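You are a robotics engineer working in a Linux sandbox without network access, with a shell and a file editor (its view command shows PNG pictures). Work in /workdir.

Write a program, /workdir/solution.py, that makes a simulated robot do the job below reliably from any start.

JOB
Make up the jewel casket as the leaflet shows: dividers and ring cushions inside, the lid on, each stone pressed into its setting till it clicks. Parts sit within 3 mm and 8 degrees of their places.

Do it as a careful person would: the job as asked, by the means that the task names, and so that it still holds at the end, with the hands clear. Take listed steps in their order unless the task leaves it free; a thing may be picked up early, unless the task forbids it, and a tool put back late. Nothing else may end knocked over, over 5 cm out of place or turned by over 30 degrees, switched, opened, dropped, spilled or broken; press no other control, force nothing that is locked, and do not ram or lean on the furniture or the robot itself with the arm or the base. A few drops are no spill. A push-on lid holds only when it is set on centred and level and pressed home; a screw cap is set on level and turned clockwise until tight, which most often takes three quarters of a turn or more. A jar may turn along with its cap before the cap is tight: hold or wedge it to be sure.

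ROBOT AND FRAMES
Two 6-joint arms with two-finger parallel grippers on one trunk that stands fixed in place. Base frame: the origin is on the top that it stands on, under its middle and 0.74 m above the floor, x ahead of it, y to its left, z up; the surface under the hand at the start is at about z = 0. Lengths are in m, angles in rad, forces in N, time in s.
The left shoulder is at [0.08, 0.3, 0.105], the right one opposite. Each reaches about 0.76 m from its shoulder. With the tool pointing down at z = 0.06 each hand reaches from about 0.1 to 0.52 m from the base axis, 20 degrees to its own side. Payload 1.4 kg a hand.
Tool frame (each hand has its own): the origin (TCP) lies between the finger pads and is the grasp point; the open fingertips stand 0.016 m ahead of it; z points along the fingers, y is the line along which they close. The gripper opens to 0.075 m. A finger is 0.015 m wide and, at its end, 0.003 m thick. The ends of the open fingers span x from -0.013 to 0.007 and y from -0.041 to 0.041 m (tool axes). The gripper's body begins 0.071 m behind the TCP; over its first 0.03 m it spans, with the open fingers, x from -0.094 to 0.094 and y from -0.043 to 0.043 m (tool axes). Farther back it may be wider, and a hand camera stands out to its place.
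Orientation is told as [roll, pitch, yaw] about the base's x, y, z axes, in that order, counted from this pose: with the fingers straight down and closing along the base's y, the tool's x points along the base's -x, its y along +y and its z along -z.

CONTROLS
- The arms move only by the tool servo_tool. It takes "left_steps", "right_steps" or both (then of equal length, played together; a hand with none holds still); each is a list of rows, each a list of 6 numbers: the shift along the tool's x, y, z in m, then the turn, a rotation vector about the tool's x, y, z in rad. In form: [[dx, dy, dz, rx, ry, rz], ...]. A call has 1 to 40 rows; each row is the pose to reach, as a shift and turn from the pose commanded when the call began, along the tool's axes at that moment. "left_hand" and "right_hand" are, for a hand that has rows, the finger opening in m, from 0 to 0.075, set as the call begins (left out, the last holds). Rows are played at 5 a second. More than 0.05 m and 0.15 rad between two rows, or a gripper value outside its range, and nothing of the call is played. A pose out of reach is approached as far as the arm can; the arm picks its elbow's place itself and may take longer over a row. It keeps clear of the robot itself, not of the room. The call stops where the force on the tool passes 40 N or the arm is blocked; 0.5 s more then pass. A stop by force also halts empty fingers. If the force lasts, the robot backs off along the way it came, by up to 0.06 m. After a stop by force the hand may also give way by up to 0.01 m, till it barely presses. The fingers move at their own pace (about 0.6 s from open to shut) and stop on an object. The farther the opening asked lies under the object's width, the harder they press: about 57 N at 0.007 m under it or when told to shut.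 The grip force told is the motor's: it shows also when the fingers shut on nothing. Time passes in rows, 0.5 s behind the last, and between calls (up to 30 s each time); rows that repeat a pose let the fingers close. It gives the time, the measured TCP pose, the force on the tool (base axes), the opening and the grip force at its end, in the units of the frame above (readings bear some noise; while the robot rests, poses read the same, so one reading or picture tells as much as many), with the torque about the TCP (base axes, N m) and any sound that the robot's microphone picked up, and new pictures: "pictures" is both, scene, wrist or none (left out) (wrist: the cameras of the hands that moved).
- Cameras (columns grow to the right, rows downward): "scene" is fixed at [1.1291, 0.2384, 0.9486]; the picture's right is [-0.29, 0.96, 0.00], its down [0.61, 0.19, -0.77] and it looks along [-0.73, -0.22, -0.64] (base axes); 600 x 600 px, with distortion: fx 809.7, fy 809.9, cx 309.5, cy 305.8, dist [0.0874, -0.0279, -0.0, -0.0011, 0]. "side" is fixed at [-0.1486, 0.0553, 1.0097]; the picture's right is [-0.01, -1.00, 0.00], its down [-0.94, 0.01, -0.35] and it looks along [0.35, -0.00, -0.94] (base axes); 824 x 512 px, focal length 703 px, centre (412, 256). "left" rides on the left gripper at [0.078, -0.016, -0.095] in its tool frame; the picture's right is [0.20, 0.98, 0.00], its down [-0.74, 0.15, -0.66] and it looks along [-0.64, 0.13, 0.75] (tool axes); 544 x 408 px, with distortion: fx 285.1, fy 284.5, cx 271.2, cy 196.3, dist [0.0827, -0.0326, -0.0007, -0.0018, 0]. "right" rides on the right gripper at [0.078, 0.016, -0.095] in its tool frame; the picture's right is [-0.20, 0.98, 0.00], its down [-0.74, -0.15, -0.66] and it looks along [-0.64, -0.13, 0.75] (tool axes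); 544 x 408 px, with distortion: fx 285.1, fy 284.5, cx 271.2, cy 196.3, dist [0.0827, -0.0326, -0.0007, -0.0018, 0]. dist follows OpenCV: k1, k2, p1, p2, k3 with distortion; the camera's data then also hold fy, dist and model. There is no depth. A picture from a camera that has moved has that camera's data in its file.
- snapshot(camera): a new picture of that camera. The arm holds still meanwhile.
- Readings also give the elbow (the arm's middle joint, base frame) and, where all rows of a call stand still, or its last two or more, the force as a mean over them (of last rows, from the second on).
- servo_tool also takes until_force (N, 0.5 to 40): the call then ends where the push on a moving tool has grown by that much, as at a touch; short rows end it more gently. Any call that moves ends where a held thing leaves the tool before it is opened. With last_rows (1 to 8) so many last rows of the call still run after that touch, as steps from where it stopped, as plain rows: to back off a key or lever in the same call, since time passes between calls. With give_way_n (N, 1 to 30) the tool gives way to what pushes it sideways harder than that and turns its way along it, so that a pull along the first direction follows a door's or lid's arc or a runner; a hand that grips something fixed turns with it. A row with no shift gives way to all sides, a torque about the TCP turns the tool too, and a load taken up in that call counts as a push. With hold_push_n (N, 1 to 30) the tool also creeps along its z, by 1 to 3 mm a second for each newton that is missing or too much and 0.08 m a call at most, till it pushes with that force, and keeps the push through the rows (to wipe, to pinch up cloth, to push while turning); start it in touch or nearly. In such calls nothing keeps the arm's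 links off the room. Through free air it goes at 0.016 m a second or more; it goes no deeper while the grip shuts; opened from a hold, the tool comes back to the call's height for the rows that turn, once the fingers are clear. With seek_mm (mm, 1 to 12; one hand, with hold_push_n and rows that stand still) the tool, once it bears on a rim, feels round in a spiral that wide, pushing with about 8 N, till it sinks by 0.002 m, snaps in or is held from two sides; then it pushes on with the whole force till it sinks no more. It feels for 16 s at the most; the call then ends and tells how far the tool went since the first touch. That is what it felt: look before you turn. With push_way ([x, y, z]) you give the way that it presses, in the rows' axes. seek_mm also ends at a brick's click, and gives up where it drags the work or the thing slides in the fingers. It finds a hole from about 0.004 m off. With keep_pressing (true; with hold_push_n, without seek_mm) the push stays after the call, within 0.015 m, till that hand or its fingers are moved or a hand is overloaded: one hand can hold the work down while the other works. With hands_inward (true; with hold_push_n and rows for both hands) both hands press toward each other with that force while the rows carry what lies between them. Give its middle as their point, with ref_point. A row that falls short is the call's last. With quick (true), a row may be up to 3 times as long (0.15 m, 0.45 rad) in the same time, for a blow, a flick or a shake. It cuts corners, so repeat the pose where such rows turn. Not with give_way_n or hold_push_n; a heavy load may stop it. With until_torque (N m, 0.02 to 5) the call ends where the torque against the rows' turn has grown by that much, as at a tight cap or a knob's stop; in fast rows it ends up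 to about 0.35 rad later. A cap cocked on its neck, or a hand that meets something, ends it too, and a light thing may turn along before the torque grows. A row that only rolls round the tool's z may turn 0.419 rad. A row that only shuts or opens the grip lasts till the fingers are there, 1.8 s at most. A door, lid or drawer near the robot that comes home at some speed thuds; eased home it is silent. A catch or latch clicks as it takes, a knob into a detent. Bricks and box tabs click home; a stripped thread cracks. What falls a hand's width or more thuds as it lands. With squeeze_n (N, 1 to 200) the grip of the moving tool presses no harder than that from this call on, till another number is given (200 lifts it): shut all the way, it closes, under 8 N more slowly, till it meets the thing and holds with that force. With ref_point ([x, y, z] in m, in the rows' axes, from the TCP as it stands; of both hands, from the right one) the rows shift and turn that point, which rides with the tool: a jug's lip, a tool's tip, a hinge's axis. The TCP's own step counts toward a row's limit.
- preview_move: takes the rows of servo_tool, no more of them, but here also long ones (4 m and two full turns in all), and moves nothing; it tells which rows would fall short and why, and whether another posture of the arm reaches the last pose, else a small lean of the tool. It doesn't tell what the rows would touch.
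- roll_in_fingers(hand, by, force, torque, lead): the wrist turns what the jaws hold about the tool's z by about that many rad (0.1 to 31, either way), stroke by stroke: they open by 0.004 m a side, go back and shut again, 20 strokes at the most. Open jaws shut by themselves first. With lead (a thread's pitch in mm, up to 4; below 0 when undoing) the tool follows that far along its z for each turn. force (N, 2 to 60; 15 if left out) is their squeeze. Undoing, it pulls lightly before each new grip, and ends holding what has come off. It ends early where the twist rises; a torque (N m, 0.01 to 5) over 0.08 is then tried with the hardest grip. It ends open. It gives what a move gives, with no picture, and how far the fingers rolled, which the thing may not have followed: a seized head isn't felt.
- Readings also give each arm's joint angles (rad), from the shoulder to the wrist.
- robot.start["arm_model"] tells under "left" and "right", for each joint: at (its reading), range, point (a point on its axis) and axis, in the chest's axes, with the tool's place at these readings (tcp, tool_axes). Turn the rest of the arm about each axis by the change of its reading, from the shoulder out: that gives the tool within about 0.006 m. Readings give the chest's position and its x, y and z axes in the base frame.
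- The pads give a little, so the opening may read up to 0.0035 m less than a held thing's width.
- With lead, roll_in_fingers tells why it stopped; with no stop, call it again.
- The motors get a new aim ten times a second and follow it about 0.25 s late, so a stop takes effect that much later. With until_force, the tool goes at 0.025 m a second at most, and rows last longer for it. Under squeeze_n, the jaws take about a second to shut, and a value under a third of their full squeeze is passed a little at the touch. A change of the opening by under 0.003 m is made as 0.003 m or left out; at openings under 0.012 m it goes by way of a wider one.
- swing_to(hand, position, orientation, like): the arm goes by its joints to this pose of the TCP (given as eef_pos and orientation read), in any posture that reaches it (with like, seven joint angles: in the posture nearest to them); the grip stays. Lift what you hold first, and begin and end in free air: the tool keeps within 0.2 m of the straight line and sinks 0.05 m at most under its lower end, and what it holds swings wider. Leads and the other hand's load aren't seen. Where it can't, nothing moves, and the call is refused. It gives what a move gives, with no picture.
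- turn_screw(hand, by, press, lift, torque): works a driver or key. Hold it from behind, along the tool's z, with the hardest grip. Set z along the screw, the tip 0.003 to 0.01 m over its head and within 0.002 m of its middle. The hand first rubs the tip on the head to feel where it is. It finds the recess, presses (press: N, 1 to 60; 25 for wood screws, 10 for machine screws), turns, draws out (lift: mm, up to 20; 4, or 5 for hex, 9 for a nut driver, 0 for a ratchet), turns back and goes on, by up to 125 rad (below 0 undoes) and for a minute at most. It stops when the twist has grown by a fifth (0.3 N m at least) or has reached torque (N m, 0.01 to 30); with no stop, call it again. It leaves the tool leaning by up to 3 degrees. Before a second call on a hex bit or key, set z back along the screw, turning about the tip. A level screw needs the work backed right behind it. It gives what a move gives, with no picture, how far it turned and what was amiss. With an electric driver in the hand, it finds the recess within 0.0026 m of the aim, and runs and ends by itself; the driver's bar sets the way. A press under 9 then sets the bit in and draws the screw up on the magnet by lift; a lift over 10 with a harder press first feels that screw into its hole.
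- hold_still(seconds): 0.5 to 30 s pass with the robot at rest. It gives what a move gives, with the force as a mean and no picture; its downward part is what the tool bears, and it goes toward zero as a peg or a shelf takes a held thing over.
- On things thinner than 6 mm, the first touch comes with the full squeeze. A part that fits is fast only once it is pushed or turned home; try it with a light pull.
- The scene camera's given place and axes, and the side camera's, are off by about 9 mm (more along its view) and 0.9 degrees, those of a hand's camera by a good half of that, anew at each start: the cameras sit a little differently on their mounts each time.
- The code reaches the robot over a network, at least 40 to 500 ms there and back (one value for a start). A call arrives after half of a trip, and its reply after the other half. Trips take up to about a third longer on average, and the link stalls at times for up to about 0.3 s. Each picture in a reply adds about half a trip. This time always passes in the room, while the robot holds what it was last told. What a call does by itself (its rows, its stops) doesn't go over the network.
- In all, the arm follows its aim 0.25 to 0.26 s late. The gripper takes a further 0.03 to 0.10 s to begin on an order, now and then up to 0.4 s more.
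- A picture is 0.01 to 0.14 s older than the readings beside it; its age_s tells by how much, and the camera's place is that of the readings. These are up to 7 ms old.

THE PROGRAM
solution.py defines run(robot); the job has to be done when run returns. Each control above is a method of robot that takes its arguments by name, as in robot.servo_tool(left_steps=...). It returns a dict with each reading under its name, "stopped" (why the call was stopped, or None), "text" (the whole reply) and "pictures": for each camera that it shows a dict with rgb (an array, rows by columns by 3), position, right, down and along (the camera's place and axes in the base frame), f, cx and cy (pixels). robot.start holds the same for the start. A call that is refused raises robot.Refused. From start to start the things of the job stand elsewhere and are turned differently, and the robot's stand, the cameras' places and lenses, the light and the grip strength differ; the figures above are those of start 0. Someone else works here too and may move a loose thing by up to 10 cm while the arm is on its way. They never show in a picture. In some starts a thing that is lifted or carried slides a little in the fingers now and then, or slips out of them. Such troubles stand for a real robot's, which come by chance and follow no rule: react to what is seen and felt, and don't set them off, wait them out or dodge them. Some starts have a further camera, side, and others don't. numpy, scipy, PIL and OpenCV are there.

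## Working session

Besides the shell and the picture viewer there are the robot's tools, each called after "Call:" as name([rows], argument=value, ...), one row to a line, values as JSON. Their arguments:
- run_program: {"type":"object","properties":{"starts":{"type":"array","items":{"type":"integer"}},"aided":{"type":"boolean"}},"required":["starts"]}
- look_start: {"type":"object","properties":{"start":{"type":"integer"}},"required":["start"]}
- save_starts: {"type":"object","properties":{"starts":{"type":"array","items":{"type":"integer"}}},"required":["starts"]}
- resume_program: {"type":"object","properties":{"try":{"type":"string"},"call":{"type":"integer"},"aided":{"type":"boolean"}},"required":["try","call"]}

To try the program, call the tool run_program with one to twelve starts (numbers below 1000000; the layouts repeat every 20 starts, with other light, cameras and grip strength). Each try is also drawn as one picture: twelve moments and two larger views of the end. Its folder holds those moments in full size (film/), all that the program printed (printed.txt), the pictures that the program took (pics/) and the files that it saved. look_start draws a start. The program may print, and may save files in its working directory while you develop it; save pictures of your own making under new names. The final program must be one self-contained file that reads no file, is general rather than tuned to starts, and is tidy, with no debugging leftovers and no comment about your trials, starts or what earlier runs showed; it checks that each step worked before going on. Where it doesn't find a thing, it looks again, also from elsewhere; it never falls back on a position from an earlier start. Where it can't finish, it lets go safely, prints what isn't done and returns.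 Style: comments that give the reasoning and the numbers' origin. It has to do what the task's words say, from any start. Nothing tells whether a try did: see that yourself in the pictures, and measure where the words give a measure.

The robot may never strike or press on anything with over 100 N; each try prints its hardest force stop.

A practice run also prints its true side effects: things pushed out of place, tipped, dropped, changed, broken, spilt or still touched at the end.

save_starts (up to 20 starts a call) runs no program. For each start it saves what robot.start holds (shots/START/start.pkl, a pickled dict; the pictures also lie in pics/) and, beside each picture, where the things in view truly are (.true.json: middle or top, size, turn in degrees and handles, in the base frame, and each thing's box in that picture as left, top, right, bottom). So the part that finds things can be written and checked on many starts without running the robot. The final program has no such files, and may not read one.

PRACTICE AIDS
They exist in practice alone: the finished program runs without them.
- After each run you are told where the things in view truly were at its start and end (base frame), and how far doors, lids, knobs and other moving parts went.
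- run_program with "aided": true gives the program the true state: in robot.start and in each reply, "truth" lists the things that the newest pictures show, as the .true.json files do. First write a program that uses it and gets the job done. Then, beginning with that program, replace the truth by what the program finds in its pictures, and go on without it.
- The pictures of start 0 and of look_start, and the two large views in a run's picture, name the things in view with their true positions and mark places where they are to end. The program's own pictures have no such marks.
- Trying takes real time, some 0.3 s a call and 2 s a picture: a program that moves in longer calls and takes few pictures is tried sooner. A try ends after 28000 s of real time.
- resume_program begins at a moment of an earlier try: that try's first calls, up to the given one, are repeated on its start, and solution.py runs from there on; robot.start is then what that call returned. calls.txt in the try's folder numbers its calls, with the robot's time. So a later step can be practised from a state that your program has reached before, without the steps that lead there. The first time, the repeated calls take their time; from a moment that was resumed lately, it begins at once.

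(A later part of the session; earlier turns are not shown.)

Call:
run_program(starts=[65,5,45,85,105,125], aided=true)

```text
start 65: the program ran to its end; ended at 168 s after 100 calls; force stops 0; side effects: none; picture: runs/033_start65/film.png
truly, at the start (base frame, m): long divider middle [0.18, 0.102, 0.023], turned -90.0 degrees; short divider middle [0.275, 0.037, 0.023], turned 0.0 degrees; short divider middle [0.275, 0.092, 0.023], turned 0.0 degrees; ring cushion middle [0.384, 0.226, 0.018], turned -50.0 degrees; ring cushion middle [0.222, 0.201, 0.022], turned -115.0 degrees; casket lid middle [0.384, -0.433, 0.023], turned 16.0 degrees; round turquoise stone middle [0.144, 0.02, 0.019], turned -163.0 degrees; round turquoise stone middle [0.126, -0.355, 0.007], turned 74.0 degrees; round turquoise stone middle [0.258, -0.323, 0.019], turned 68.0 degrees; round turquoise stone middle [0.187, -0.422, 0.007], turned -169.0 degrees; oval carnelian stone middle [0.126, -0.133, 0.007], turned 105.0 degrees; oval carnelian stone middle [0.245, -0.39, 0.019], turned -122.0 degrees; square lapis stone middle [0.338, -0.073, 0.019], turned -174.0 degrees; square lapis stone middle [0.213, -0.378, 0.019], turned -83.0 degrees; round amethyst stone middle [0.156, -0.424, 0.007], turned -47.0 degrees; nail brush middle [0.412, 0.6, 0.177], turned -90.0 degrees
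truly, at the end (base frame, m): long divider middle [0.18, 0.102, 0.023], turned -90.0 degrees; short divider middle [0.275, 0.037, 0.023], turned 0.0 degrees; short divider middle [0.275, 0.092, 0.023], turned 0.0 degrees; ring cushion middle [0.384, 0.226, 0.018], turned -50.0 degrees; ring cushion middle [0.222, 0.201, 0.022], turned -115.0 degrees; casket lid middle [0.384, -0.433, 0.023], turned 16.0 degrees; round turquoise stone middle [0.144, 0.02, 0.019], turned -163.0 degrees; round turquoise stone middle [0.324, -0.239, 0.019], turned 100.0 degrees; round turquoise stone middle [0.258, -0.323, 0.019], turned 68.0 degrees; round turquoise stone middle [0.187, -0.422, 0.007], turned -169.0 degrees; oval carnelian stone middle [0.126, -0.133, 0.007], turned 105.0 degrees; oval carnelian stone middle [0.245, -0.39, 0.019], turned -122.0 degrees; square lapis stone middle [0.338, -0.073, 0.019], turned -174.0 degrees; square lapis stone middle [0.213, -0.378, 0.019], turned -83.0 degrees; round amethyst stone middle [0.156, -0.424, 0.007], turned -47.0 degrees; casket body middle [0.265, -0.098, 0.029], turned -90.0 degrees
foot [-209.1 -202.7    0.0] turquoise [-139.7 -257.7    7.0]
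50 it is no longer where it was
77 taken True 12.5
95 set down [  58.8 -140.7   19.0]
calls 101 pics 24 cpu 39

start 5: the program ran to its end; ended at 178 s after 163 calls; force stops 0; side effects: none; picture: runs/033_start5/film.png
truly, at the start (base frame, m): long divider middle [0.18, 0.102, 0.023], turned -90.0 degrees; short divider middle [0.275, 0.037, 0.023], turned 0.0 degrees; short divider middle [0.275, 0.092, 0.023], turned 0.0 degrees; ring cushion middle [0.384, 0.226, 0.018], turned -50.0 degrees; ring cushion middle [0.222, 0.201, 0.022], turned -115.0 degrees; casket lid middle [0.384, -0.433, 0.023], turned 16.0 degrees; round turquoise stone middle [0.144, 0.02, 0.019], turned -163.0 degrees; round turquoise stone middle [0.126, -0.355, 0.007], turned 74.0 degrees; round turquoise stone middle [0.258, -0.323, 0.019], turned 68.0 degrees; round turquoise stone middle [0.187, -0.422, 0.007], turned -169.0 degrees; oval carnelian stone middle [0.126, -0.133, 0.007], turned 105.0 degrees; oval carnelian stone middle [0.245, -0.39, 0.019], turned -122.0 degrees; square lapis stone middle [0.338, -0.073, 0.019], turned -174.0 degrees; square lapis stone middle [0.213, -0.378, 0.019], turned -83.0 degrees; round amethyst stone middle [0.156, -0.424, 0.007], turned -47.0 degrees; casket leaflet middle [0.523, -0.064, 0.133], turned -90.0 degrees
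truly, at the end (base frame, m): long divider middle [0.18, 0.102, 0.023], turned -90.0 degrees; short divider middle [0.275, 0.037, 0.023], turned 0.0 degrees; short divider middle [0.275, 0.092, 0.023], turned 0.0 degrees; ring cushion middle [0.384, 0.226, 0.018], turned -50.0 degrees; ring cushion middle [0.222, 0.201, 0.022], turned -115.0 degrees; casket lid middle [0.384, -0.433, 0.023], turned 16.0 degrees; round turquoise stone middle [0.144, 0.02, 0.019], turned -163.0 degrees; round turquoise stone middle [0.326, -0.238, 0.019], turned 131.0 degrees; round turquoise stone middle [0.258, -0.323, 0.019], turned 68.0 degrees; round turquoise stone middle [0.187, -0.422, 0.007], turned -169.0 degrees; oval carnelian stone middle [0.126, -0.133, 0.007], turned 105.0 degrees; oval carnelian stone middle [0.245, -0.39, 0.019], turned -122.0 degrees; square lapis stone middle [0.338, -0.073, 0.019], turned -174.0 degrees; square lapis stone middle [0.213, -0.378, 0.019], turned -83.0 degrees; round amethyst stone middle [0.156, -0.424, 0.007], turned -47.0 degrees; casket body middle [0.265, -0.098, 0.029], turned -90.0 degrees
foot [-209.3 -202.9    0.0] turquoise [-140.4 -256.7    7.0]
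139 taken False 12.5
158 set down [  60.1 -139.9   19.0]
calls 164 pics 23 cpu 34

start 45: the program ran to its end; ended at 249 s after 204 calls; force stops 0; side effects: none; picture: runs/033_start45/film.png
truly, at the start (base frame, m): long divider middle [0.18, 0.102, 0.023], turned -90.0 degrees; short divider middle [0.275, 0.037, 0.023], turned 0.0 degrees; short divider middle [0.275, 0.092, 0.023], turned 0.0 degrees; ring cushion middle [0.384, 0.226, 0.018], turned -50.0 degrees; ring cushion middle [0.222, 0.201, 0.022], turned -115.0 degrees; casket lid middle [0.384, -0.433, 0.023], turned 16.0 degrees; round turquoise stone middle [0.144, 0.02, 0.019], turned -163.0 degrees; round turquoise stone middle [0.126, -0.355, 0.007], turned 74.0 degrees; round turquoise stone middle [0.258, -0.323, 0.019], turned 68.0 degrees; round turquoise stone middle [0.187, -0.422, 0.007], turned -169.0 degrees; oval carnelian stone middle [0.126, -0.133, 0.007], turned 105.0 degrees; oval carnelian stone middle [0.245, -0.39, 0.019], turned -122.0 degrees; square lapis stone middle [0.338, -0.073, 0.019], turned -174.0 degrees; square lapis stone middle [0.213, -0.378, 0.019], turned -83.0 degrees; round amethyst stone middle [0.156, -0.424, 0.007], turned -47.0 degrees; casket leaflet middle [0.523, -0.064, 0.133], turned -90.0 degrees
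truly, at the end (base frame, m): long divider middle [0.18, 0.102, 0.023], turned -90.0 degrees; short divider middle [0.275, 0.037, 0.023], turned 0.0 degrees; short divider middle [0.275, 0.092, 0.023], turned 0.0 degrees; ring cushion middle [0.384, 0.226, 0.018], turned -50.0 degrees; ring cushion middle [0.222, 0.201, 0.022], turned -115.0 degrees; casket lid middle [0.384, -0.433, 0.023], turned 16.0 degrees; round turquoise stone middle [0.144, 0.02, 0.019], turned -163.0 degrees; round turquoise stone middle [0.325, -0.237, 0.019], turned 126.0 degrees; round turquoise stone middle [0.258, -0.323, 0.019], turned 68.0 degrees; round turquoise stone middle [0.187, -0.422, 0.007], turned -169.0 degrees; oval carnelian stone middle [0.126, -0.133, 0.007], turned 105.0 degrees; oval carnelian stone middle [0.245, -0.39, 0.019], turned -122.0 degrees; square lapis stone middle [0.338, -0.073, 0.019], turned -174.0 degrees; square lapis stone middle [0.213, -0.378, 0.019], turned -83.0 degrees; round amethyst stone middle [0.156, -0.424, 0.007], turned -47.0 degrees; casket body middle [0.265, -0.098, 0.029], turned -90.0 degrees
foot [-209.0 -202.5    0.0] turquoise [-139.6 -257.1    7.0]
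131 the fingers came down on something
182 taken False 12.5
199 set down [  59.1 -139.3   19.0]
calls 205 pics 26 cpu 49

start 85: the program ran to its end; ended at 197 s after 140 calls; force stops 0; side effects: none; picture: runs/033_start85/film.png
truly, at the start (base frame, m): long divider middle [0.18, 0.102, 0.023], turned -90.0 degrees; short divider middle [0.275, 0.037, 0.023], turned 0.0 degrees; short divider middle [0.275, 0.092, 0.023], turned 0.0 degrees; ring cushion middle [0.384, 0.226, 0.018], turned -50.0 degrees; ring cushion middle [0.222, 0.201, 0.022], turned -115.0 degrees; casket lid middle [0.384, -0.433, 0.023], turned 16.0 degrees; round turquoise stone middle [0.144, 0.02, 0.019], turned -163.0 degrees; round turquoise stone middle [0.126, -0.355, 0.007], turned 74.0 degrees; round turquoise stone middle [0.258, -0.323, 0.019], turned 68.0 degrees; round turquoise stone middle [0.187, -0.422, 0.007], turned -169.0 degrees; oval carnelian stone middle [0.126, -0.133, 0.007], turned 105.0 degrees; oval carnelian stone middle [0.245, -0.39, 0.019], turned -122.0 degrees; square lapis stone middle [0.338, -0.073, 0.019], turned -174.0 degrees; square lapis stone middle [0.213, -0.378, 0.019], turned -83.0 degrees; round amethyst stone middle [0.156, -0.424, 0.007], turned -47.0 degrees; casket leaflet middle [0.523, -0.064, 0.133], turned -90.0 degrees
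truly, at the end (base frame, m): long divider middle [0.18, 0.102, 0.023], turned -90.0 degrees; short divider middle [0.275, 0.037, 0.023], turned 0.0 degrees; short divider middle [0.275, 0.092, 0.023], turned 0.0 degrees; ring cushion middle [0.384, 0.226, 0.018], turned -50.0 degrees; ring cushion middle [0.222, 0.201, 0.022], turned -115.0 degrees; casket lid middle [0.384, -0.433, 0.023], turned 16.0 degrees; round turquoise stone middle [0.144, 0.02, 0.019], turned -163.0 degrees; round turquoise stone middle [0.325, -0.234, 0.019], turned 82.0 degrees; round turquoise stone middle [0.258, -0.323, 0.019], turned 68.0 degrees; round turquoise stone middle [0.187, -0.422, 0.007], turned -169.0 degrees; oval carnelian stone middle [0.126, -0.133, 0.007], turned 105.0 degrees; oval carnelian stone middle [0.245, -0.39, 0.019], turned -122.0 degrees; square lapis stone middle [0.338, -0.073, 0.019], turned -174.0 degrees; square lapis stone middle [0.213, -0.378, 0.019], turned -83.0 degrees; round amethyst stone middle [0.156, -0.424, 0.007], turned -47.0 degrees; casket body middle [0.265, -0.098, 0.029], turned -90.0 degrees
foot [-209.1 -202.6    0.0] turquoise [-139.7 -255.6    7.0]
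115 taken True 12.4
135 set down [  59.2 -136.0   19.0]
calls 141 pics 24 cpu 34

start 105: the program ran to its end; ended at 155 s after 128 calls; force stops 0; side effects: none; picture: runs/033_start105/film.png
truly, at the start (base frame, m): long divider middle [0.18, 0.102, 0.023], turned -90.0 degrees; short divider middle [0.275, 0.037, 0.023], turned 0.0 degrees; short divider middle [0.275, 0.092, 0.023], turned 0.0 degrees; ring cushion middle [0.384, 0.226, 0.018], turned -50.0 degrees; ring cushion middle [0.222, 0.201, 0.022], turned -115.0 degrees; casket lid middle [0.384, -0.433, 0.023], turned 16.0 degrees; round turquoise stone middle [0.144, 0.02, 0.019], turned -163.0 degrees; round turquoise stone middle [0.126, -0.355, 0.007], turned 74.0 degrees; round turquoise stone middle [0.258, -0.323, 0.019], turned 68.0 degrees; round turquoise stone middle [0.187, -0.422, 0.007], turned -169.0 degrees; oval carnelian stone middle [0.126, -0.133, 0.007], turned 105.0 degrees; oval carnelian stone middle [0.245, -0.39, 0.019], turned -122.0 degrees; square lapis stone middle [0.338, -0.073, 0.019], turned -174.0 degrees; square lapis stone middle [0.213, -0.378, 0.019], turned -83.0 degrees; round amethyst stone middle [0.156, -0.424, 0.007], turned -47.0 degrees; nail brush middle [0.412, 0.6, 0.177], turned -90.0 degrees
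truly, at the end (base frame, m): long divider middle [0.18, 0.102, 0.023], turned -90.0 degrees; short divider middle [0.275, 0.037, 0.023], turned 0.0 degrees; short divider middle [0.275, 0.092, 0.023], turned 0.0 degrees; ring cushion middle [0.384, 0.226, 0.018], turned -50.0 degrees; ring cushion middle [0.222, 0.201, 0.022], turned -115.0 degrees; casket lid middle [0.384, -0.433, 0.023], turned 16.0 degrees; round turquoise stone middle [0.144, 0.02, 0.019], turned -163.0 degrees; round turquoise stone middle [0.325, -0.236, 0.019], turned 125.0 degrees; round turquoise stone middle [0.258, -0.323, 0.019], turned 68.0 degrees; round turquoise stone middle [0.187, -0.422, 0.007], turned -169.0 degrees; oval carnelian stone middle [0.126, -0.133, 0.007], turned 105.0 degrees; oval carnelian stone middle [0.245, -0.39, 0.019], turned -122.0 degrees; square lapis stone middle [0.338, -0.073, 0.019], turned -174.0 degrees; square lapis stone middle [0.213, -0.378, 0.019], turned -83.0 degrees; casket body middle [0.265, -0.098, 0.029], turned -90.0 degrees; casket board middle [0.265, -0.098, 0.011], turned -90.0 degrees
foot [-209.5 -202.5    0.0] turquoise [-140.3 -256.9    7.0]
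105 taken False 12.6
123 set down [  59.2 -138.7   19.0]
calls 129 pics 21 cpu 32

start 125: the program ran to its end; ended at 871 s after 500 calls; force stops 0; side effects: none; picture: runs/033_start125/film.png
truly, at the start (base frame, m): long divider middle [0.18, 0.102, 0.023], turned -90.0 degrees; short divider middle [0.275, 0.037, 0.023], turned 0.0 degrees; short divider middle [0.275, 0.092, 0.023], turned 0.0 degrees; ring cushion middle [0.384, 0.226, 0.018], turned -50.0 degrees; ring cushion middle [0.222, 0.201, 0.022], turned -115.0 degrees; casket lid middle [0.384, -0.433, 0.023], turned 16.0 degrees; round turquoise stone middle [0.144, 0.02, 0.019], turned -163.0 degrees; round turquoise stone middle [0.126, -0.355, 0.007], turned 74.0 degrees; round turquoise stone middle [0.258, -0.323, 0.019], turned 68.0 degrees; round turquoise stone middle [0.187, -0.422, 0.007], turned -169.0 degrees; oval carnelian stone middle [0.126, -0.133, 0.007], turned 105.0 degrees; oval carnelian stone middle [0.245, -0.39, 0.019], turned -122.0 degrees; square lapis stone middle [0.338, -0.073, 0.019], turned -174.0 degrees; square lapis stone middle [0.213, -0.378, 0.019], turned -83.0 degrees; round amethyst stone middle [0.156, -0.424, 0.007], turned -47.0 degrees; casket leaflet middle [0.523, -0.064, 0.133], turned -90.0 degrees
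truly, at the end (base frame, m): long divider middle [0.18, 0.102, 0.023], turned -90.0 degrees; short divider middle [0.275, 0.037, 0.023], turned 0.0 degrees; short divider middle [0.275, 0.092, 0.023], turned 0.0 degrees; ring cushion middle [0.384, 0.226, 0.018], turned -50.0 degrees; ring cushion middle [0.222, 0.201, 0.022], turned -115.0 degrees; casket lid middle [0.384, -0.433, 0.023], turned 16.0 degrees; round turquoise stone middle [0.144, 0.02, 0.019], turned -163.0 degrees; round turquoise stone middle [0.104, -0.366, 0.007], turned 102.0 degrees; round turquoise stone middle [0.258, -0.323, 0.019], turned 68.0 degrees; round turquoise stone middle [0.187, -0.422, 0.007], turned -169.0 degrees; oval carnelian stone middle [0.126, -0.133, 0.007], turned 105.0 degrees; oval carnelian stone middle [0.245, -0.39, 0.019], turned -122.0 degrees; square lapis stone middle [0.338, -0.073, 0.019], turned -174.0 degrees; square lapis stone middle [0.213, -0.378, 0.019], turned -83.0 degrees; round amethyst stone middle [0.156, -0.424, 0.007], turned -47.0 degrees; nail brush middle [0.412, 0.6, 0.177], turned -90.0 degrees
foot [-209.0 -202.8    0.0] turquoise [-139.9 -256.7    7.0]
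122 the fingers closed on nothing
130 it is no longer where it was
180 no sure grip was found
243 no sure grip was found
306 no sure grip was found
369 no sure grip was found
432 no sure grip was found
495 no sure grip was found
calls 501 pics 102 cpu 167
```

```bash
cd /workdir; grep -v -e preview -e 'casket lid' -e mount runs/033_start125/trace.txt | awk '$1>=38 && $1<=131' | grep -v -e ' new ' -e glimpse | cut -c1-210; for s in 5 45 105 85 65; do echo; grep -e ' pick ' -e closed -e '\*\*' runs/033_start$s/trace.txt | cut -c1-200; done
```

```text
  39   short text=row 5 (row 5: the arm would meet the robot's body; short by 0.01 m and 0.0 rad)
  41     track r d[ 0.2 -0.0 -0.1] r[ 0.0 -0.0  0.1] at[-130 -259   72] n=44 share=0.94
  41     locate kind=turquoise planes=[36] cost=9 margin=26 tilt=0
  41   pick r d[ 8.5  2.3 21.5] r[ 2.0  0.2 23.0] at[-130 -259   72] est[-139.3 -257.1    7.0] y29 t0 true[-139 -257    7] y74 t0 score=2.46 lean=18 gap=21.5
  46     track r d[ 0.1 -0.1  0.0] r[-0.0  0.0 -0.1] at[-136 -261   52] n=38 share=0.88
  46     locate kind=turquoise planes=[36, 36] cost=33 margin=28 tilt=0
  61   pick r d[ 1.0 -1.1  1.3] r[  7.1  -4.7 -11.3] at[-136 -261   52] est[-139.3 -257.2    7.0] y61 t0 true[-139 -257    7] y74 t0 score=-0.9 lean=13 gap=18.2
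  66     track r d[ 0.4 -0.1 -0.1] r[ 0.0 -0.1 -0.0] at[-134 -258   53] n=43 share=0.88
  66     locate kind=turquoise planes=[36, 36, 35] cost=59 margin=7 tilt=0
  84   pick r d[3.1 2.1 2.2] r[ 0.1 -0.3  5.8] at[-134 -258   53] est[-139.4 -257.7    7.0] y62 t0 true[-139 -257    7] y74 t0 score=-0.61 lean=13 gap=21.5
  89     track r d[-0.1 -0.2  0.1] r[-0.1 -0.0 -0.0] at[-137 -259   52] n=40 share=0.89
  89     locate kind=turquoise planes=[36, 36, 35, 32] cost=68 margin=0 tilt=161
  94   pick r d[0.6 2.6 5.2] r[-11.8  -0.9   6.4] at[-137 -259   52] est[-139.0 -257.0    6.9] y81 t161 true[-139 -257    7] y74 t0 score=-2.78 lean=138 gap=18.2
  99     track r d[-0.2  0.5  0.0] r[0.1 0.0 0.0] at[-137 -259   50] n=40 share=0.95
  99     locate kind=turquoise planes=[36, 35, 32, 27] cost=71 margin=1 tilt=20
 100   pick r d[-2.1 -1.2 -2.4] r[ 16.6  -5.6 -18.3] at[-137 -259   50] est[-139.3 -256.5    9.0] y-112 t20 true[-139 -257    7] y74 t0 score=2.05 lean=24 gap=18.2
 105     track r d[ 0.5  0.1 -0.2] r[ 0.1 -0.1 -0.1] at[-132 -258   52] n=41 share=0.82
 105     locate kind=turquoise planes=[35, 32, 27, 33] cost=70 margin=2 tilt=20
 106   pick r d[ 3.5 -0.4 -0.6] r[1.3 2.0 5.0] at[-132 -258   52] est[-139.0 -256.5    9.0] y-110 t20 true[-139 -257    7] y74 t0 score=2.0 lean=24 gap=18.2
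 108       lower r d[-1.0  0.1  9.5] r[ 0.1  0.1 -0.3] F[-0.3  0.2  0.7] sunk=2.2 aside=[0.0 0.0 0.0]
 109       lower r d[ 0.3 -1.0  7.1] r[-0.1 -0.0 -0.3] F[0.4 0.7 0.1] sunk=2.4 aside=[0.0 0.0 0.0]
 110       lower r d[0.2 0.2 4.3] r[-0.1 -0.0 -0.4] F[-0.5 -0.7  0.4] sunk=2.8 aside=[0.0 0.0 0.0]
 111       lower r d[-0.8  0.8  2.9] r[ 0.0  0.2 -0.0] F[-0.5 -0.1  1.7] sunk=1.4 aside=[0.0 0.0 0.0]
 112       lower r d[-1.1  0.8  2.4] r[0.3 0.2 0.3] F[-0.4  0.1  2.4] sunk=0.5 aside=[0.0 0.0 0.0]
 113       lower r d[-1.5  0.8  1.5] r[0.2 0.1 0.2] F[ 0.7 -1.4  1.5] sunk=0.8 aside=[0.0 0.0 0.0]
 114       lower r d[-1.7  0.5  1.4] r[0.3 0.2 0.1] F[-0.2  1.1  1.3] sunk=0.1 aside=[0.0 0.0 0.0]
 115       lower r d[-1.9  0.7  1.3] r[-0.1 -0.0 -0.1] F[ 0.7 -0.6  1.1] sunk=0.2 aside=[0.0 0.0 0.0]
 116       lower r d[-1.5 -0.2  0.6] r[ 0.0  0.0 -0.0] F[1.4 0.9 1.9] sunk=0.7 aside=[0.0 0.0 0.0]
 117       lower r d[-2.0  0.4  0.8] r[0.1 0.0 0.0] F[-0.2  0.1  1.6] sunk=-0.2 aside=[0.0 0.0 0.0]
 118       lower r d[-2.2  0.2  0.7] r[0.2 0.0 0.2] F[-1.6  0.3  2.8] sunk=-0.2 aside=[0.0 0.0 0.0]
 120       gap want=0.0 before=0.0 now=0.0
 120   closed r d[ 3.8 -3.3  0.5] r[-0.5 -1.3  0.0] at[-132 -261   23] gap=0.0 width=14.0
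 122       gap want=18.2 before=17.7 now=18.0
 122 ** the fingers closed on nothing
 126 take kind=turquoise at=[-139.0 -256.5    9.0]
 126   pick r d[ 54.0 -53.3  64.7] r[-1.9 -0.3  0.8] at[ -82 -311  117] est[-139.0 -256.5    9.0] y-110 t20 true[-139 -257    7] y74 t0 score=0.01 lean=24 gap=18.2
 128   short text=row 5 (row 5: the arm would meet the robot's body; short by 0.006 m and 0.0 rad)
 130     track r d[-0.2 -0.1 -0.0] r[-0.1  0.0  0.1] at[-134 -261   72] n=44 share=0.9
 130     lost kind=turquoise at=[-139.0 -256.5    9.0]
 130 ** it is no longer where it was

  40   pick r d[ 97.2 -41.7 110.9] r[-16.0  -9.9  47.8] at[ -43 -303  161] est[-140.4 -256.7    7.0] y0 t0 true[-139 -257    7] y74 t0 score=2.31 lean=18 gap=21.5
  45   pick r d[ 4.5  2.2 22.4] r[ 2.3  0.4 22.3] at[-134 -259   73] est[-139.3 -257.1    7.0] y30 t0 true[-139 -257    7] y74 t0 score=2.45 lean=18 gap=21.5
  66   pick r d[-0.9 -0.4 -0.5] r[  7.0  -4.8 -10.3] at[-138 -260   50] est[-139.4 -257.2    7.0] y60 t0 true[-139 -257    7] y74 t0 score=-0.89 lean=13 gap=18.2
  89   pick r d[3.3 1.3 0.4] r[-0.3 -0.5  4.7] at[-134 -259   51] est[-139.6 -257.5    7.0] y63 t0 true[-139 -257    7] y74 t0 score=-0.6 lean=13 gap=21.5
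 111   pick r d[2.6 2.3 1.1] r[ 0.1 -0.2 -0.4] at[-135 -258   52] est[-139.5 -257.6    6.9] y63 t0 true[-139 -257    7] y74 t0 score=-0.6 lean=13 gap=21.5
 136   closed r d[-1.1  0.3  0.1] r[ 0.2 -0.1  0.1] at[-139 -260   21] gap=12.5 width=14.0
 139 ** taken False 12.5
 158 ** set down [  60.1 -139.9   19.0]

  40   pick r d[ 97.5 -39.2 109.1] r[-15.8  -9.9  47.7] at[ -42 -301  160] est[-139.6 -257.1    7.0] y0 t0 true[-139 -257    7] y74 t0 score=2.36 lean=18 gap=21.5
  45   pick r d[-1.0  5.3 41.7] r[ 2.2  0.9 43.9] at[-140 -256   92] est[-139.0 -256.8    7.0] y-1 t0 true[-139 -257    7] y74 t0 score=2.41 lean=18 gap=21.5
  66   pick r d[ 0.5 -0.5  0.0] r[  7.1  -5.1 -11.8] at[-137 -260   51] est[-139.4 -257.1    7.0] y61 t0 true[-139 -257    7] y74 t0 score=-0.89 lean=13 gap=18.2
  87   pick r d[ 3.5 -0.3  1.9] r[-0.1 -0.3  6.9] at[-134 -260   53] est[-139.6 -257.3    7.0] y61 t0 true[-139 -257    7] y74 t0 score=-0.68 lean=13 gap=21.5
 112   pick r d[1.5 0.3 2.1] r[ 0.2 -0.4 -8.4] at[-136 -260   53] est[-139.6 -257.5    7.0] y62 t0 true[-139 -257    7] y74 t0 score=-0.88 lean=13 gap=18.2
 122   pick r d[0.5 3.5 4.1] r[-19.6  -2.2  14.9] at[-137 -260   52] est[-139.2 -256.9    6.9] y80 t163 true[-139 -257    7] y74 t0 score=-2.76 lean=132 gap=18.2
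 131 ** the fingers came down on something
 136   pick r d[ 51.4 -52.0  63.9] r[17.8 -6.0 -7.7] at[ -86 -311  114] est[-139.2 -256.9    6.9] y80 t163 true[-139 -257    7] y74 t0 score=-3.36 lean=156 gap=21.5
 140   pick r d[ 1.5  1.6 42.3] r[ 7.0  3.7 43.2] at[-138 -258   93] est[-139.7 -256.5    7.0] y30 t0 true[-140 -257    7] y76 t0 score=1.95 lean=12 gap=21.5
 163   pick r d[ 0.4 -0.1  1.0] r[  0.9  -5.7 -10.4] at[-138 -260   52] est[-140.1 -257.0    7.0] y61 t0 true[-140 -257    7] y76 t0 score=-0.66 lean=13 gap=21.5
 179   closed r d[-3.7  0.6  0.7] r[ 0.3 -0.0  0.2] at[-142 -259   21] gap=12.5 width=14.0
 182 ** taken False 12.5
 199 ** set down [  59.1 -139.3   19.0]

  37   pick r d[ 98.1 -39.7 110.1] r[-15.8  -9.9  47.7] at[ -42 -301  161] est[-140.3 -256.9    7.0] y0 t0 true[-139 -257    7] y74 t0 score=2.38 lean=18 gap=21.5
  42   pick r d[ 5.1  0.2 21.4] r[ 2.0  0.4 22.0] at[-134 -261   72] est[-139.2 -257.1    7.0] y30 t0 true[-139 -257    7] y74 t0 score=2.49 lean=18 gap=21.5
  63   pick r d[0.2 0.1 0.3] r[ 7.0 -4.9 -4.6] at[-137 -260   51] est[-139.1 -257.2    7.0] y63 t0 true[-139 -257    7] y74 t0 score=-0.87 lean=13 gap=18.2
  84   pick r d[ 1.8 -0.6  0.5] r[-0.5 -0.3 -4.5] at[-135 -261   51] est[-139.3 -257.7    7.0] y30 t0 true[-139 -257    7] y74 t0 score=-0.87 lean=13 gap=18.2
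 102   closed r d[-3.5  1.3  1.2] r[0.3 0.4 0.5] at[-141 -259   22] gap=12.6 width=14.0
 105 ** taken False 12.6
 123 ** set down [  59.2 -138.7   19.0]

  46   pick r d[ 94.3 -42.9 111.2] r[-15.4  -9.9  47.4] at[ -45 -303  162] est[-139.7 -255.6    7.0] y0 t0 true[-139 -257    7] y74 t0 score=2.4 lean=18 gap=21.5
  51   pick r d[ 9.1 -0.5 22.6] r[ 1.9  0.0 23.5] at[-130 -262   73] est[-139.3 -256.9    7.0] y29 t0 true[-139 -257    7] y74 t0 score=2.45 lean=18 gap=21.5
  72   pick r d[ 0.7  1.2 -0.7] r[  7.1  -5.0 -10.1] at[-137 -258   50] est[-139.3 -257.1    7.0] y59 t0 true[-139 -257    7] y74 t0 score=-0.88 lean=13 gap=18.2
  91   pick r d[ 2.8 -0.5 -0.4] r[-0.5 -0.3  0.2] at[-135 -260   50] est[-139.5 -257.5    7.0] y-1 t0 true[-139 -257    7] y74 t0 score=-0.85 lean=13 gap=18.2
  97   pick r d[ 1.2 -0.0 -1.0] r[ 4.3 -2.0 -6.4] at[-135 -258   52] est[-139.2 -256.3    8.8] y-98 t18 true[-139 -257    7] y74 t0 score=2.11 lean=24 gap=18.2
 112   closed r d[-3.2  0.5  1.4] r[0.6 0.5 0.4] at[-140 -257   24] gap=12.4 width=14.0
 115 ** taken True 12.4
 135 ** set down [  59.2 -136.0   19.0]

  40   pick r d[ 98.0 -38.4 111.8] r[-15.9  -9.8  47.6] at[ -41 -300  162] est[-139.7 -257.7    7.0] y0 t0 true[-139 -257    7] y74 t0 score=2.37 lean=18 gap=21.5
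  45   pick r d[ 9.1 -0.8 22.9] r[ 2.4  0.5 21.8] at[-130 -262   73] est[-139.3 -256.8    7.0] y30 t0 true[-139 -257    7] y74 t0 score=2.45 lean=18 gap=21.5
  50 ** it is no longer where it was
  56   pick r d[ 81.7  17.2 109.6] r[  2.5  -5.8 -99.8] at[ -69 -295  160] est[-150.8 -311.9    7.0] y0 t0 true[-150 -312    7] y71 t0 score=3.07 lean=0 gap=30.0
  60   pick r d[-2.1 -0.7 40.7] r[-24.3 -16.0 -84.7] at[-152 -314   91] est[-151.3 -312.9    7.0] y61 t0 true[-150 -312    7] y71 t0 score=3.09 lean=6 gap=30.0
  66   pick r d[ 0.2 -2.6  1.4] r[ 1.6  6.2 -3.8] at[-150 -314   52] est[-149.8 -311.6    7.3] y28 t0 true[-150 -312    7] y71 t0 score=3.32 lean=0 gap=30.0
  74   closed r d[0.4 0.1 0.7] r[-0.1 -0.1 -0.1] at[-149 -312   21] gap=12.5 width=14.0
  77 ** taken True 12.5
  95 ** set down [  58.8 -140.7   19.0]
```

```bash
cd /workdir; sed -n 140,369p src/50_parts.py
```

```text
    def corners(self):
        return apply(self.place, self.kind.corners)

    def obstacles(self, doubt=2):
        """Loose parts count as 2 mm larger, since some have only been seen from afar."""
        a, b, height = self.kind.size / MM + (doubt if self.seat is None else 0.5)
        if self.kind is LID:
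            return [box(self.place, a, b, 0, BEZEL_TOP), box(self.place, 11, None, 0, KNOB_TOP)]
        return [box(self.place, a, None if self.kind.round else b, 0, height)]

    def share_in_sight(self, view, obstacles):
        """How much of it a view has to show, if it is still there."""
        points = self.middle + (self.corners - self.middle)[::1 + len(self.kind.corners) // 20] * 0.8
        shown = view.shows(view.project(points), 8) & (length(points - view.eye) < 0.3)
        for obstacle in obstacles:
            if shown.any() and obstacle.top > self.middle[2]:
                shown &= ~obstacle.hides(points, view.eye)
        return shown.mean()


class Panel(Part):
    """The lid or a divider: flat parts, which are found by the edges of their marks."""

    def _fit(self, views, guess, covariance, reaches):
        fit = Fit(views, self.kind.marks, guess, covariance, reaches, slack=0.4 * MM)
        fit.place = pose(fit.shifts[-1]) @ fit.place  # as the last view has it
        return fit

    def _upright_fit(self, views, height, reaches):
        return self._fit(views, level(self.place, height),
                         spread((4 * MM, 4 * MM, 0.3 * MM), np.array([0.2, 0.2, 4]) * DEG), reaches)

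    def locate(self, views, floors, neighbours=(), reaches=(8, 5, 3, 2, 2)):
        """Fits its pose to some views, as standing on a floor unless they clearly say otherwise.
        Gives whether it was found."""
        height = min((floor.top for floor in floors), key=lambda top: abs(top - self.place[2, 3]))
        fit = self._upright_fit(views, height, reaches)
        if fit.quality < 0.55:
            free = self._fit(views, self.place, spread(4 * MM, 5 * DEG), reaches)
            fit = free if free.quality > fit.quality + 0.15 else fit
        if len(views) > 1: note('    locate', None, None, kind=self.kind.name, tilt=round(tilt_of(fit.place) / DEG, 1), n=fit.count, share=round(fit.share, 2), q=round(fit.quality, 2))  #D
        if fit.count > 25 and fit.share > 0.45:
            self.place = fit.place
            return True
        return False

    def follow(self, view, floors):
        """Whether a view shows it. Only views about as near as the best so far move it."""
        distance, before = length(self.middle - view.eye), self.place
        if distance > 0.33 or not self.locate([view], floors):
            return False
        if distance > 1.2 * self.seen_from:
            self.place = before
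        self.seen_from = min(self.seen_from, distance)
        return True

    def confirm(self, view, floors):
        """Whether what was spotted in a view is truly such a part."""
        self.seen_from = length(self.middle - view.eye)
        return self.locate([view], floors, reaches=(14, 10, 7, 5, 3, 2, 2))

    def in_hand(self, view, tool):
        """Its pose in the tool frame as a view shows it, or None. The pads fix all but the
        slide and the pivot between them; the lid's round knob can also spin and tip."""
        turn = (3, 5, 3) if self.kind is LID else (0.3, 3, 0.15)
        covariance = turned_spread(self.hold, np.array([2, 0.3, 2]) * MM, np.array(turn) * DEG)
        fit = self._fit([view], tool @ self.hold, covariance, (12, 8, 5, 3, 2, 2))
        note('    in hand', None, None, n=fit.count, share=round(fit.share, 2), q=round(fit.quality, 2))  #D
        return inverse(tool) @ fit.place if fit.count > 20 and fit.share > 0.4 else None


class Lump(Part):
    """A stone or a cushion, found by its colour. It may lie any way up."""

    def blob_in(self, view):
        size = self.kind.radius / length(self.middle - view.eye)
        blobs = [blob for blob in find_blobs(view, self.kind.name)
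                 if blob.miss(self.middle) < self.kind.size[0] + 5 * MM
                 and (blob.vivid or 0.7 < blob.radius / size < 1.3)]
        return min(blobs, key=lambda blob: blob.miss(self.middle), default=None)

    def follow(self, view, floors):
        """Whether a view shows it. Only steep views about as near as the best so far move it."""
        blob, distance = self.blob_in(view), length(self.middle - view.eye)
        if (blob and blob.whole > 0.8 and blob.ray[2] < -0.7 and distance < 1.2 * self.seen_from
                and blob.radius * distance < 1.35 * self.kind.radius):  # else two have merged
            self.place = pose(blob.at_height(self.middle[2]) - self.middle) @ self.place
            self.seen_from = min(self.seen_from, distance)
        return blob is not None

    confirm = follow

    def _guesses(self, middles, tilts):
        """Poses with these middles and tilts, tipped every way over each of its sides."""
        spins = [0] if self.kind.round else range(0, 360 // len(self.kind.turns), 90)
        return [pose(middle, UP * azimuth * DEG) @ pose(turn=(0, tilt, 0))
                @ pose(-self.kind.middle, UP * spin * DEG)
                for middle in middles for tilt in tilts for spin in spins
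                for azimuth in (range(0, 360, 45) if 0 < tilt < np.pi else [0, 30, 60])]

    def _unlikeliness(self, places, floors, neighbours):
        """What poses cost beyond their fit. Any pose but the upright one is charged 12, about what
        it gains on the outlines by having more freedom. A pose is charged 45 more if it would fall:
        it has to lie at rest on the floor under its middle, or else lean on something."""
        kind = self.kind
        skin = apply(places, np.vstack([kind.corners * (scale, scale, 1) for scale in (1, 0.5, 0)]))
        lowest, tilts = skin[..., 2].min(1), tilt_of(places)
        below = apply(places, kind.middle) * (1, 1, 0) + np.outer(lowest, UP)
        borne = np.any([(np.abs(floor.top - lowest) < 2 * MM) & (floor.distance(below) < 2 * MM)
                        for floor in floors], 0)
        resting = borne & (np.abs(tilts[:, None] - kind.rests).min(1) < 5 * DEG)
        gaps = np.min([np.where(thing.top > lowest + 3 * MM, thing.distance(skin).min(1), np.inf)
                       for thing in floors + neighbours
                       if thing.distance(self.middle) < 3 * kind.radius or thing is floors[0]], 0)
        possible = (resting | (gaps < 2.5 * MM) & (tilts > 5 * DEG)) & (gaps > -4 * MM)
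        return 12 * (tilts > DEG) + 45 * ~possible + 20 * (kind is CUSHION) * (tilts > 60 * DEG)

    def _bare_foot(self, place, blob):
        """Whether the foot, in this pose, faces the eye and is evenly shaded there, as a flat face
        is. An outline hardly tells the top from the foot."""
        if unit(place[:3, 3] - blob.eye) @ place[:3, 2] < 0.35:
            return False
        rings = np.vstack([oval(*self.kind.size[:2] * scale, 12) for scale in (0.2, 0.45, 0.7)])
        shades = blob.view.sample(blob.view.project(apply(place, np.c_[rings, np.zeros(36)]))[None])
        return shades.sum(2).std() < 0.08 * shades.sum(2).mean()

    def locate(self, views, floors, neighbours):
        """Fits its pose to some close views, starting from every way it might lie. Gives whether
        it was found; it is sure if no pose with another side up fits nearly as well."""
        kind, blobs = self.kind, [self.blob_in(view) for view in views]
        if blobs[-1] is None:
            return False
        middle = crossing([blob for blob in blobs if blob], self.middle)
        blobs = [blob.before(floors, middle) for blob in blobs if blob]
        if blobs[-1].whole < 0.25:
            return False
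        blobs = [blob for blob in blobs if blob.whole >= 0.25]
        heights = np.unique([floor.top for floor in floors if floor.distance(middle) < 4 * kind.radius]
                            + [0])
        middles = [middle] if len(blobs) > 1 else [blobs[0].at_height(height + kind.middle[2])
                                                   for height in heights]
        fits = [fit_blobs(kind.corners, blobs, self._guesses(middles, tilts), spread(5 * MM, turn), heights)
                for tilts, turn in ((kind.rests, (0.002, 0.002, 0.5)), (np.array([30, 140]) * DEG, 0.4))]
        places, costs = (np.concatenate(column) for column in zip(*fits))
        costs += self._unlikeliness(places, floors, neighbours)
        costs -= [15 * sum(self._bare_foot(place, blob) for blob in blobs) for place in places]
        place = places[costs.argmin()]
        rival = costs[places[:, :3, 2] @ place[:3, 2] < np.cos(25 * DEG)].min()
        note('    locate', None, None, kind=self.kind.name, planes=[len(b.normals) for b in blobs], cost=round(costs.min()), margin=round(rival - costs.min()), tilt=round(tilt_of(place) / DEG))  #D
        if costs.min() > 3 * sum(len(blob.normals) for blob in blobs) + 20:
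            return False
        if kind.round and tilt_of(place) > 5 * DEG:  # lets its y, where the pads go, lie level
            place = place @ flat(0, 0, 0, np.arctan2(place[2, 1], place[2, 0]))
        self.place, self.sure = place, rival > costs.min() + 15
        return True

    def in_hand(self, view, tool):
        """Its pose in the tool frame as a view shows it, or None."""
        blob = self.blob_in(view)
        if blob is None or len(blob.normals) < 5:
            return None
        turn = (12, 8, 6) if self.kind is CUSHION else (1, 3, 1)
        covariance = turned_spread(inverse(tool), np.array([1.5, 0.2, 1]) * MM, np.array(turn) * DEG)
        places, costs = fit_blobs(self.kind.corners, [blob], [tool @ self.hold], covariance)
        note('    in hand', None, None, planes=len(blob.normals), cost=round(costs[0]))  #D
        return inverse(tool) @ places[0]


# ---------------------------------------------------------------- spotting parts in a view

def spot_lumps(view, kind, floors):
    """A part for each plump patch that has the kind's colour, and its size if it rests on a floor."""
    for blob in find_blobs(view, kind.name):
        if not blob.vivid or blob.whole < 0.6 or blob.fill < 0.75 or blob.ray[2] > -0.3:
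            continue
        found = []
        for floor in floors:
            middle = blob.at_height(floor.top + kind.middle[2])
            radius = blob.radius * length(middle - view.eye)
            if (floor.distance(middle - kind.middle) < kind.size[1]
                    and all(other.distance(middle) > 0 and not other.hides(middle, view.eye)
                            for other in floors)):
                found.append((abs(np.log(radius / kind.radius)), middle))
        error, middle = min(found, key=lambda entry: entry[0], default=(np.inf, None))
        if error < 0.3 and length(middle - view.eye) < 0.4:
            view.spot = blob, error  #D
            yield Lump(kind, pose(middle - kind.middle))


def spot_dividers(view):
    """A part for each long, narrow piece of wood on the mat."""
    step = 1.5 * MM
    colours, valid, points = view.plan(MAT_TOP + 11 * MM, (0, 0), MAT_HALF + 0.02, step)
    behind = view.eye + (points - view.eye) * (view.eye[2] - MAT_TOP) / (view.eye[2] - points[..., 2:])
    wood = (valid & (redness(colours) > 0.15) & (blueness(colours) < -0.15)
            & (np.abs(behind[..., :2]) < MAT_HALF - 3 * MM).all(-1)
            & ~FRAME_BOX.hides(behind, view.eye, 3 * MM) & ~CASKET_BOX.hides(behind, view.eye, 3 * MM))
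    count, labels = cv2.connectedComponents(wood.astype(np.uint8))
    cut_off = labels[cv2.dilate((~valid).astype(np.uint8), np.ones((3, 3))) > 0]
    for label in np.flatnonzero(np.bincount(labels.ravel())[1:] > 80) + 1:
        cells = points[labels == label]
        axis = np.linalg.eigh(np.cov(cells.T))[1][:, -1]
        along, across = (cells - cells.mean(0)) @ axis, (cells - cells.mean(0)) @ np.cross(UP, axis)
        # Seen aslant, a divider's height adds to its length.
        ray = cells.mean(0) - view.eye
        half = (np.ptp(along) - abs(ray @ axis / ray[2]) * 18 * MM) / 2
        middle = cells.mean(0) + axis * (along.max() + along.min()) / 2
        for kind in DIVIDERS:
            least = 12 * MM if label in cut_off else kind.size[0] - 8 * MM
            if least < half < kind.size[0] + 8 * MM and across.std() < min(15 * MM, along.std() / 2):
                yield Panel(kind, flat(*middle[:2], MAT_TOP, np.arctan2(axis[1], axis[0])),
                            label not in cut_off)


def spot_lid(view):
    """A part for the place where gold lies most like the lid's bezels."""
    step = 2.5 * MM
    colours, valid, points = view.plan(MAT_TOP + 7 * MM, view.eye, (0.3, 0.3), step)
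    gold = np.clip((-blueness(colours) - 0.2 - np.abs(redness(colours) - 0.1)) / 0.2, 0, 1)

    def pattern(yaw):
        x, y = turned_grid(0.085, step, yaw)
        rings = np.any([np.hypot(x / MM - u, y / MM - v) < 9
                        for u, v in CORNER_SETTINGS + OVAL_SETTINGS + SQUARE_SETTINGS], 0)
        plate = (np.abs(x) < 62 * MM) & (np.abs(y) < 41 * MM) & (np.hypot(x, y) > 20 * MM) & ~rings
        return (rings / rings.sum() - plate / plate.sum()).astype(np.float32)

    score, cell, yaw = best_pattern_match(gold, valid, pattern, np.arange(0, 180, 5) * DEG)
    if score > 0.15:
        yield Panel(LID, flat(*points[cell][:2], MAT_TOP - 4 * MM, yaw))
```

```bash
cd /workdir; O=1 python3 dev/pics.py 033_start125 3 1 - 41 46 66 89 99 105; cat dev/pics.py | head -40
```

```text
from lg import *
# pics.py RUN cols scale crop(x0,y0,x1,y1|-) idx...   (believed parts drawn when env O=1)
L,V,O=load_log(sys.argv[1]);ims=[];s=float(sys.argv[3]);c=(0,0,544,408) if sys.argv[4]=='-' else eval(sys.argv[4])
for i in map(int,sys.argv[5:]):
    v=view_of(L,V,i); items=[]
    if os.environ.get('O') and i in V: items=[([Solid(KINDS[n].corners,'')],p) for n,p,h,se in V[i]['parts']]
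    ims.append(overlay(v,items,s,c,text=i))
mont(ims,'/workdir/tmp/m.png',int(sys.argv[2]))
```

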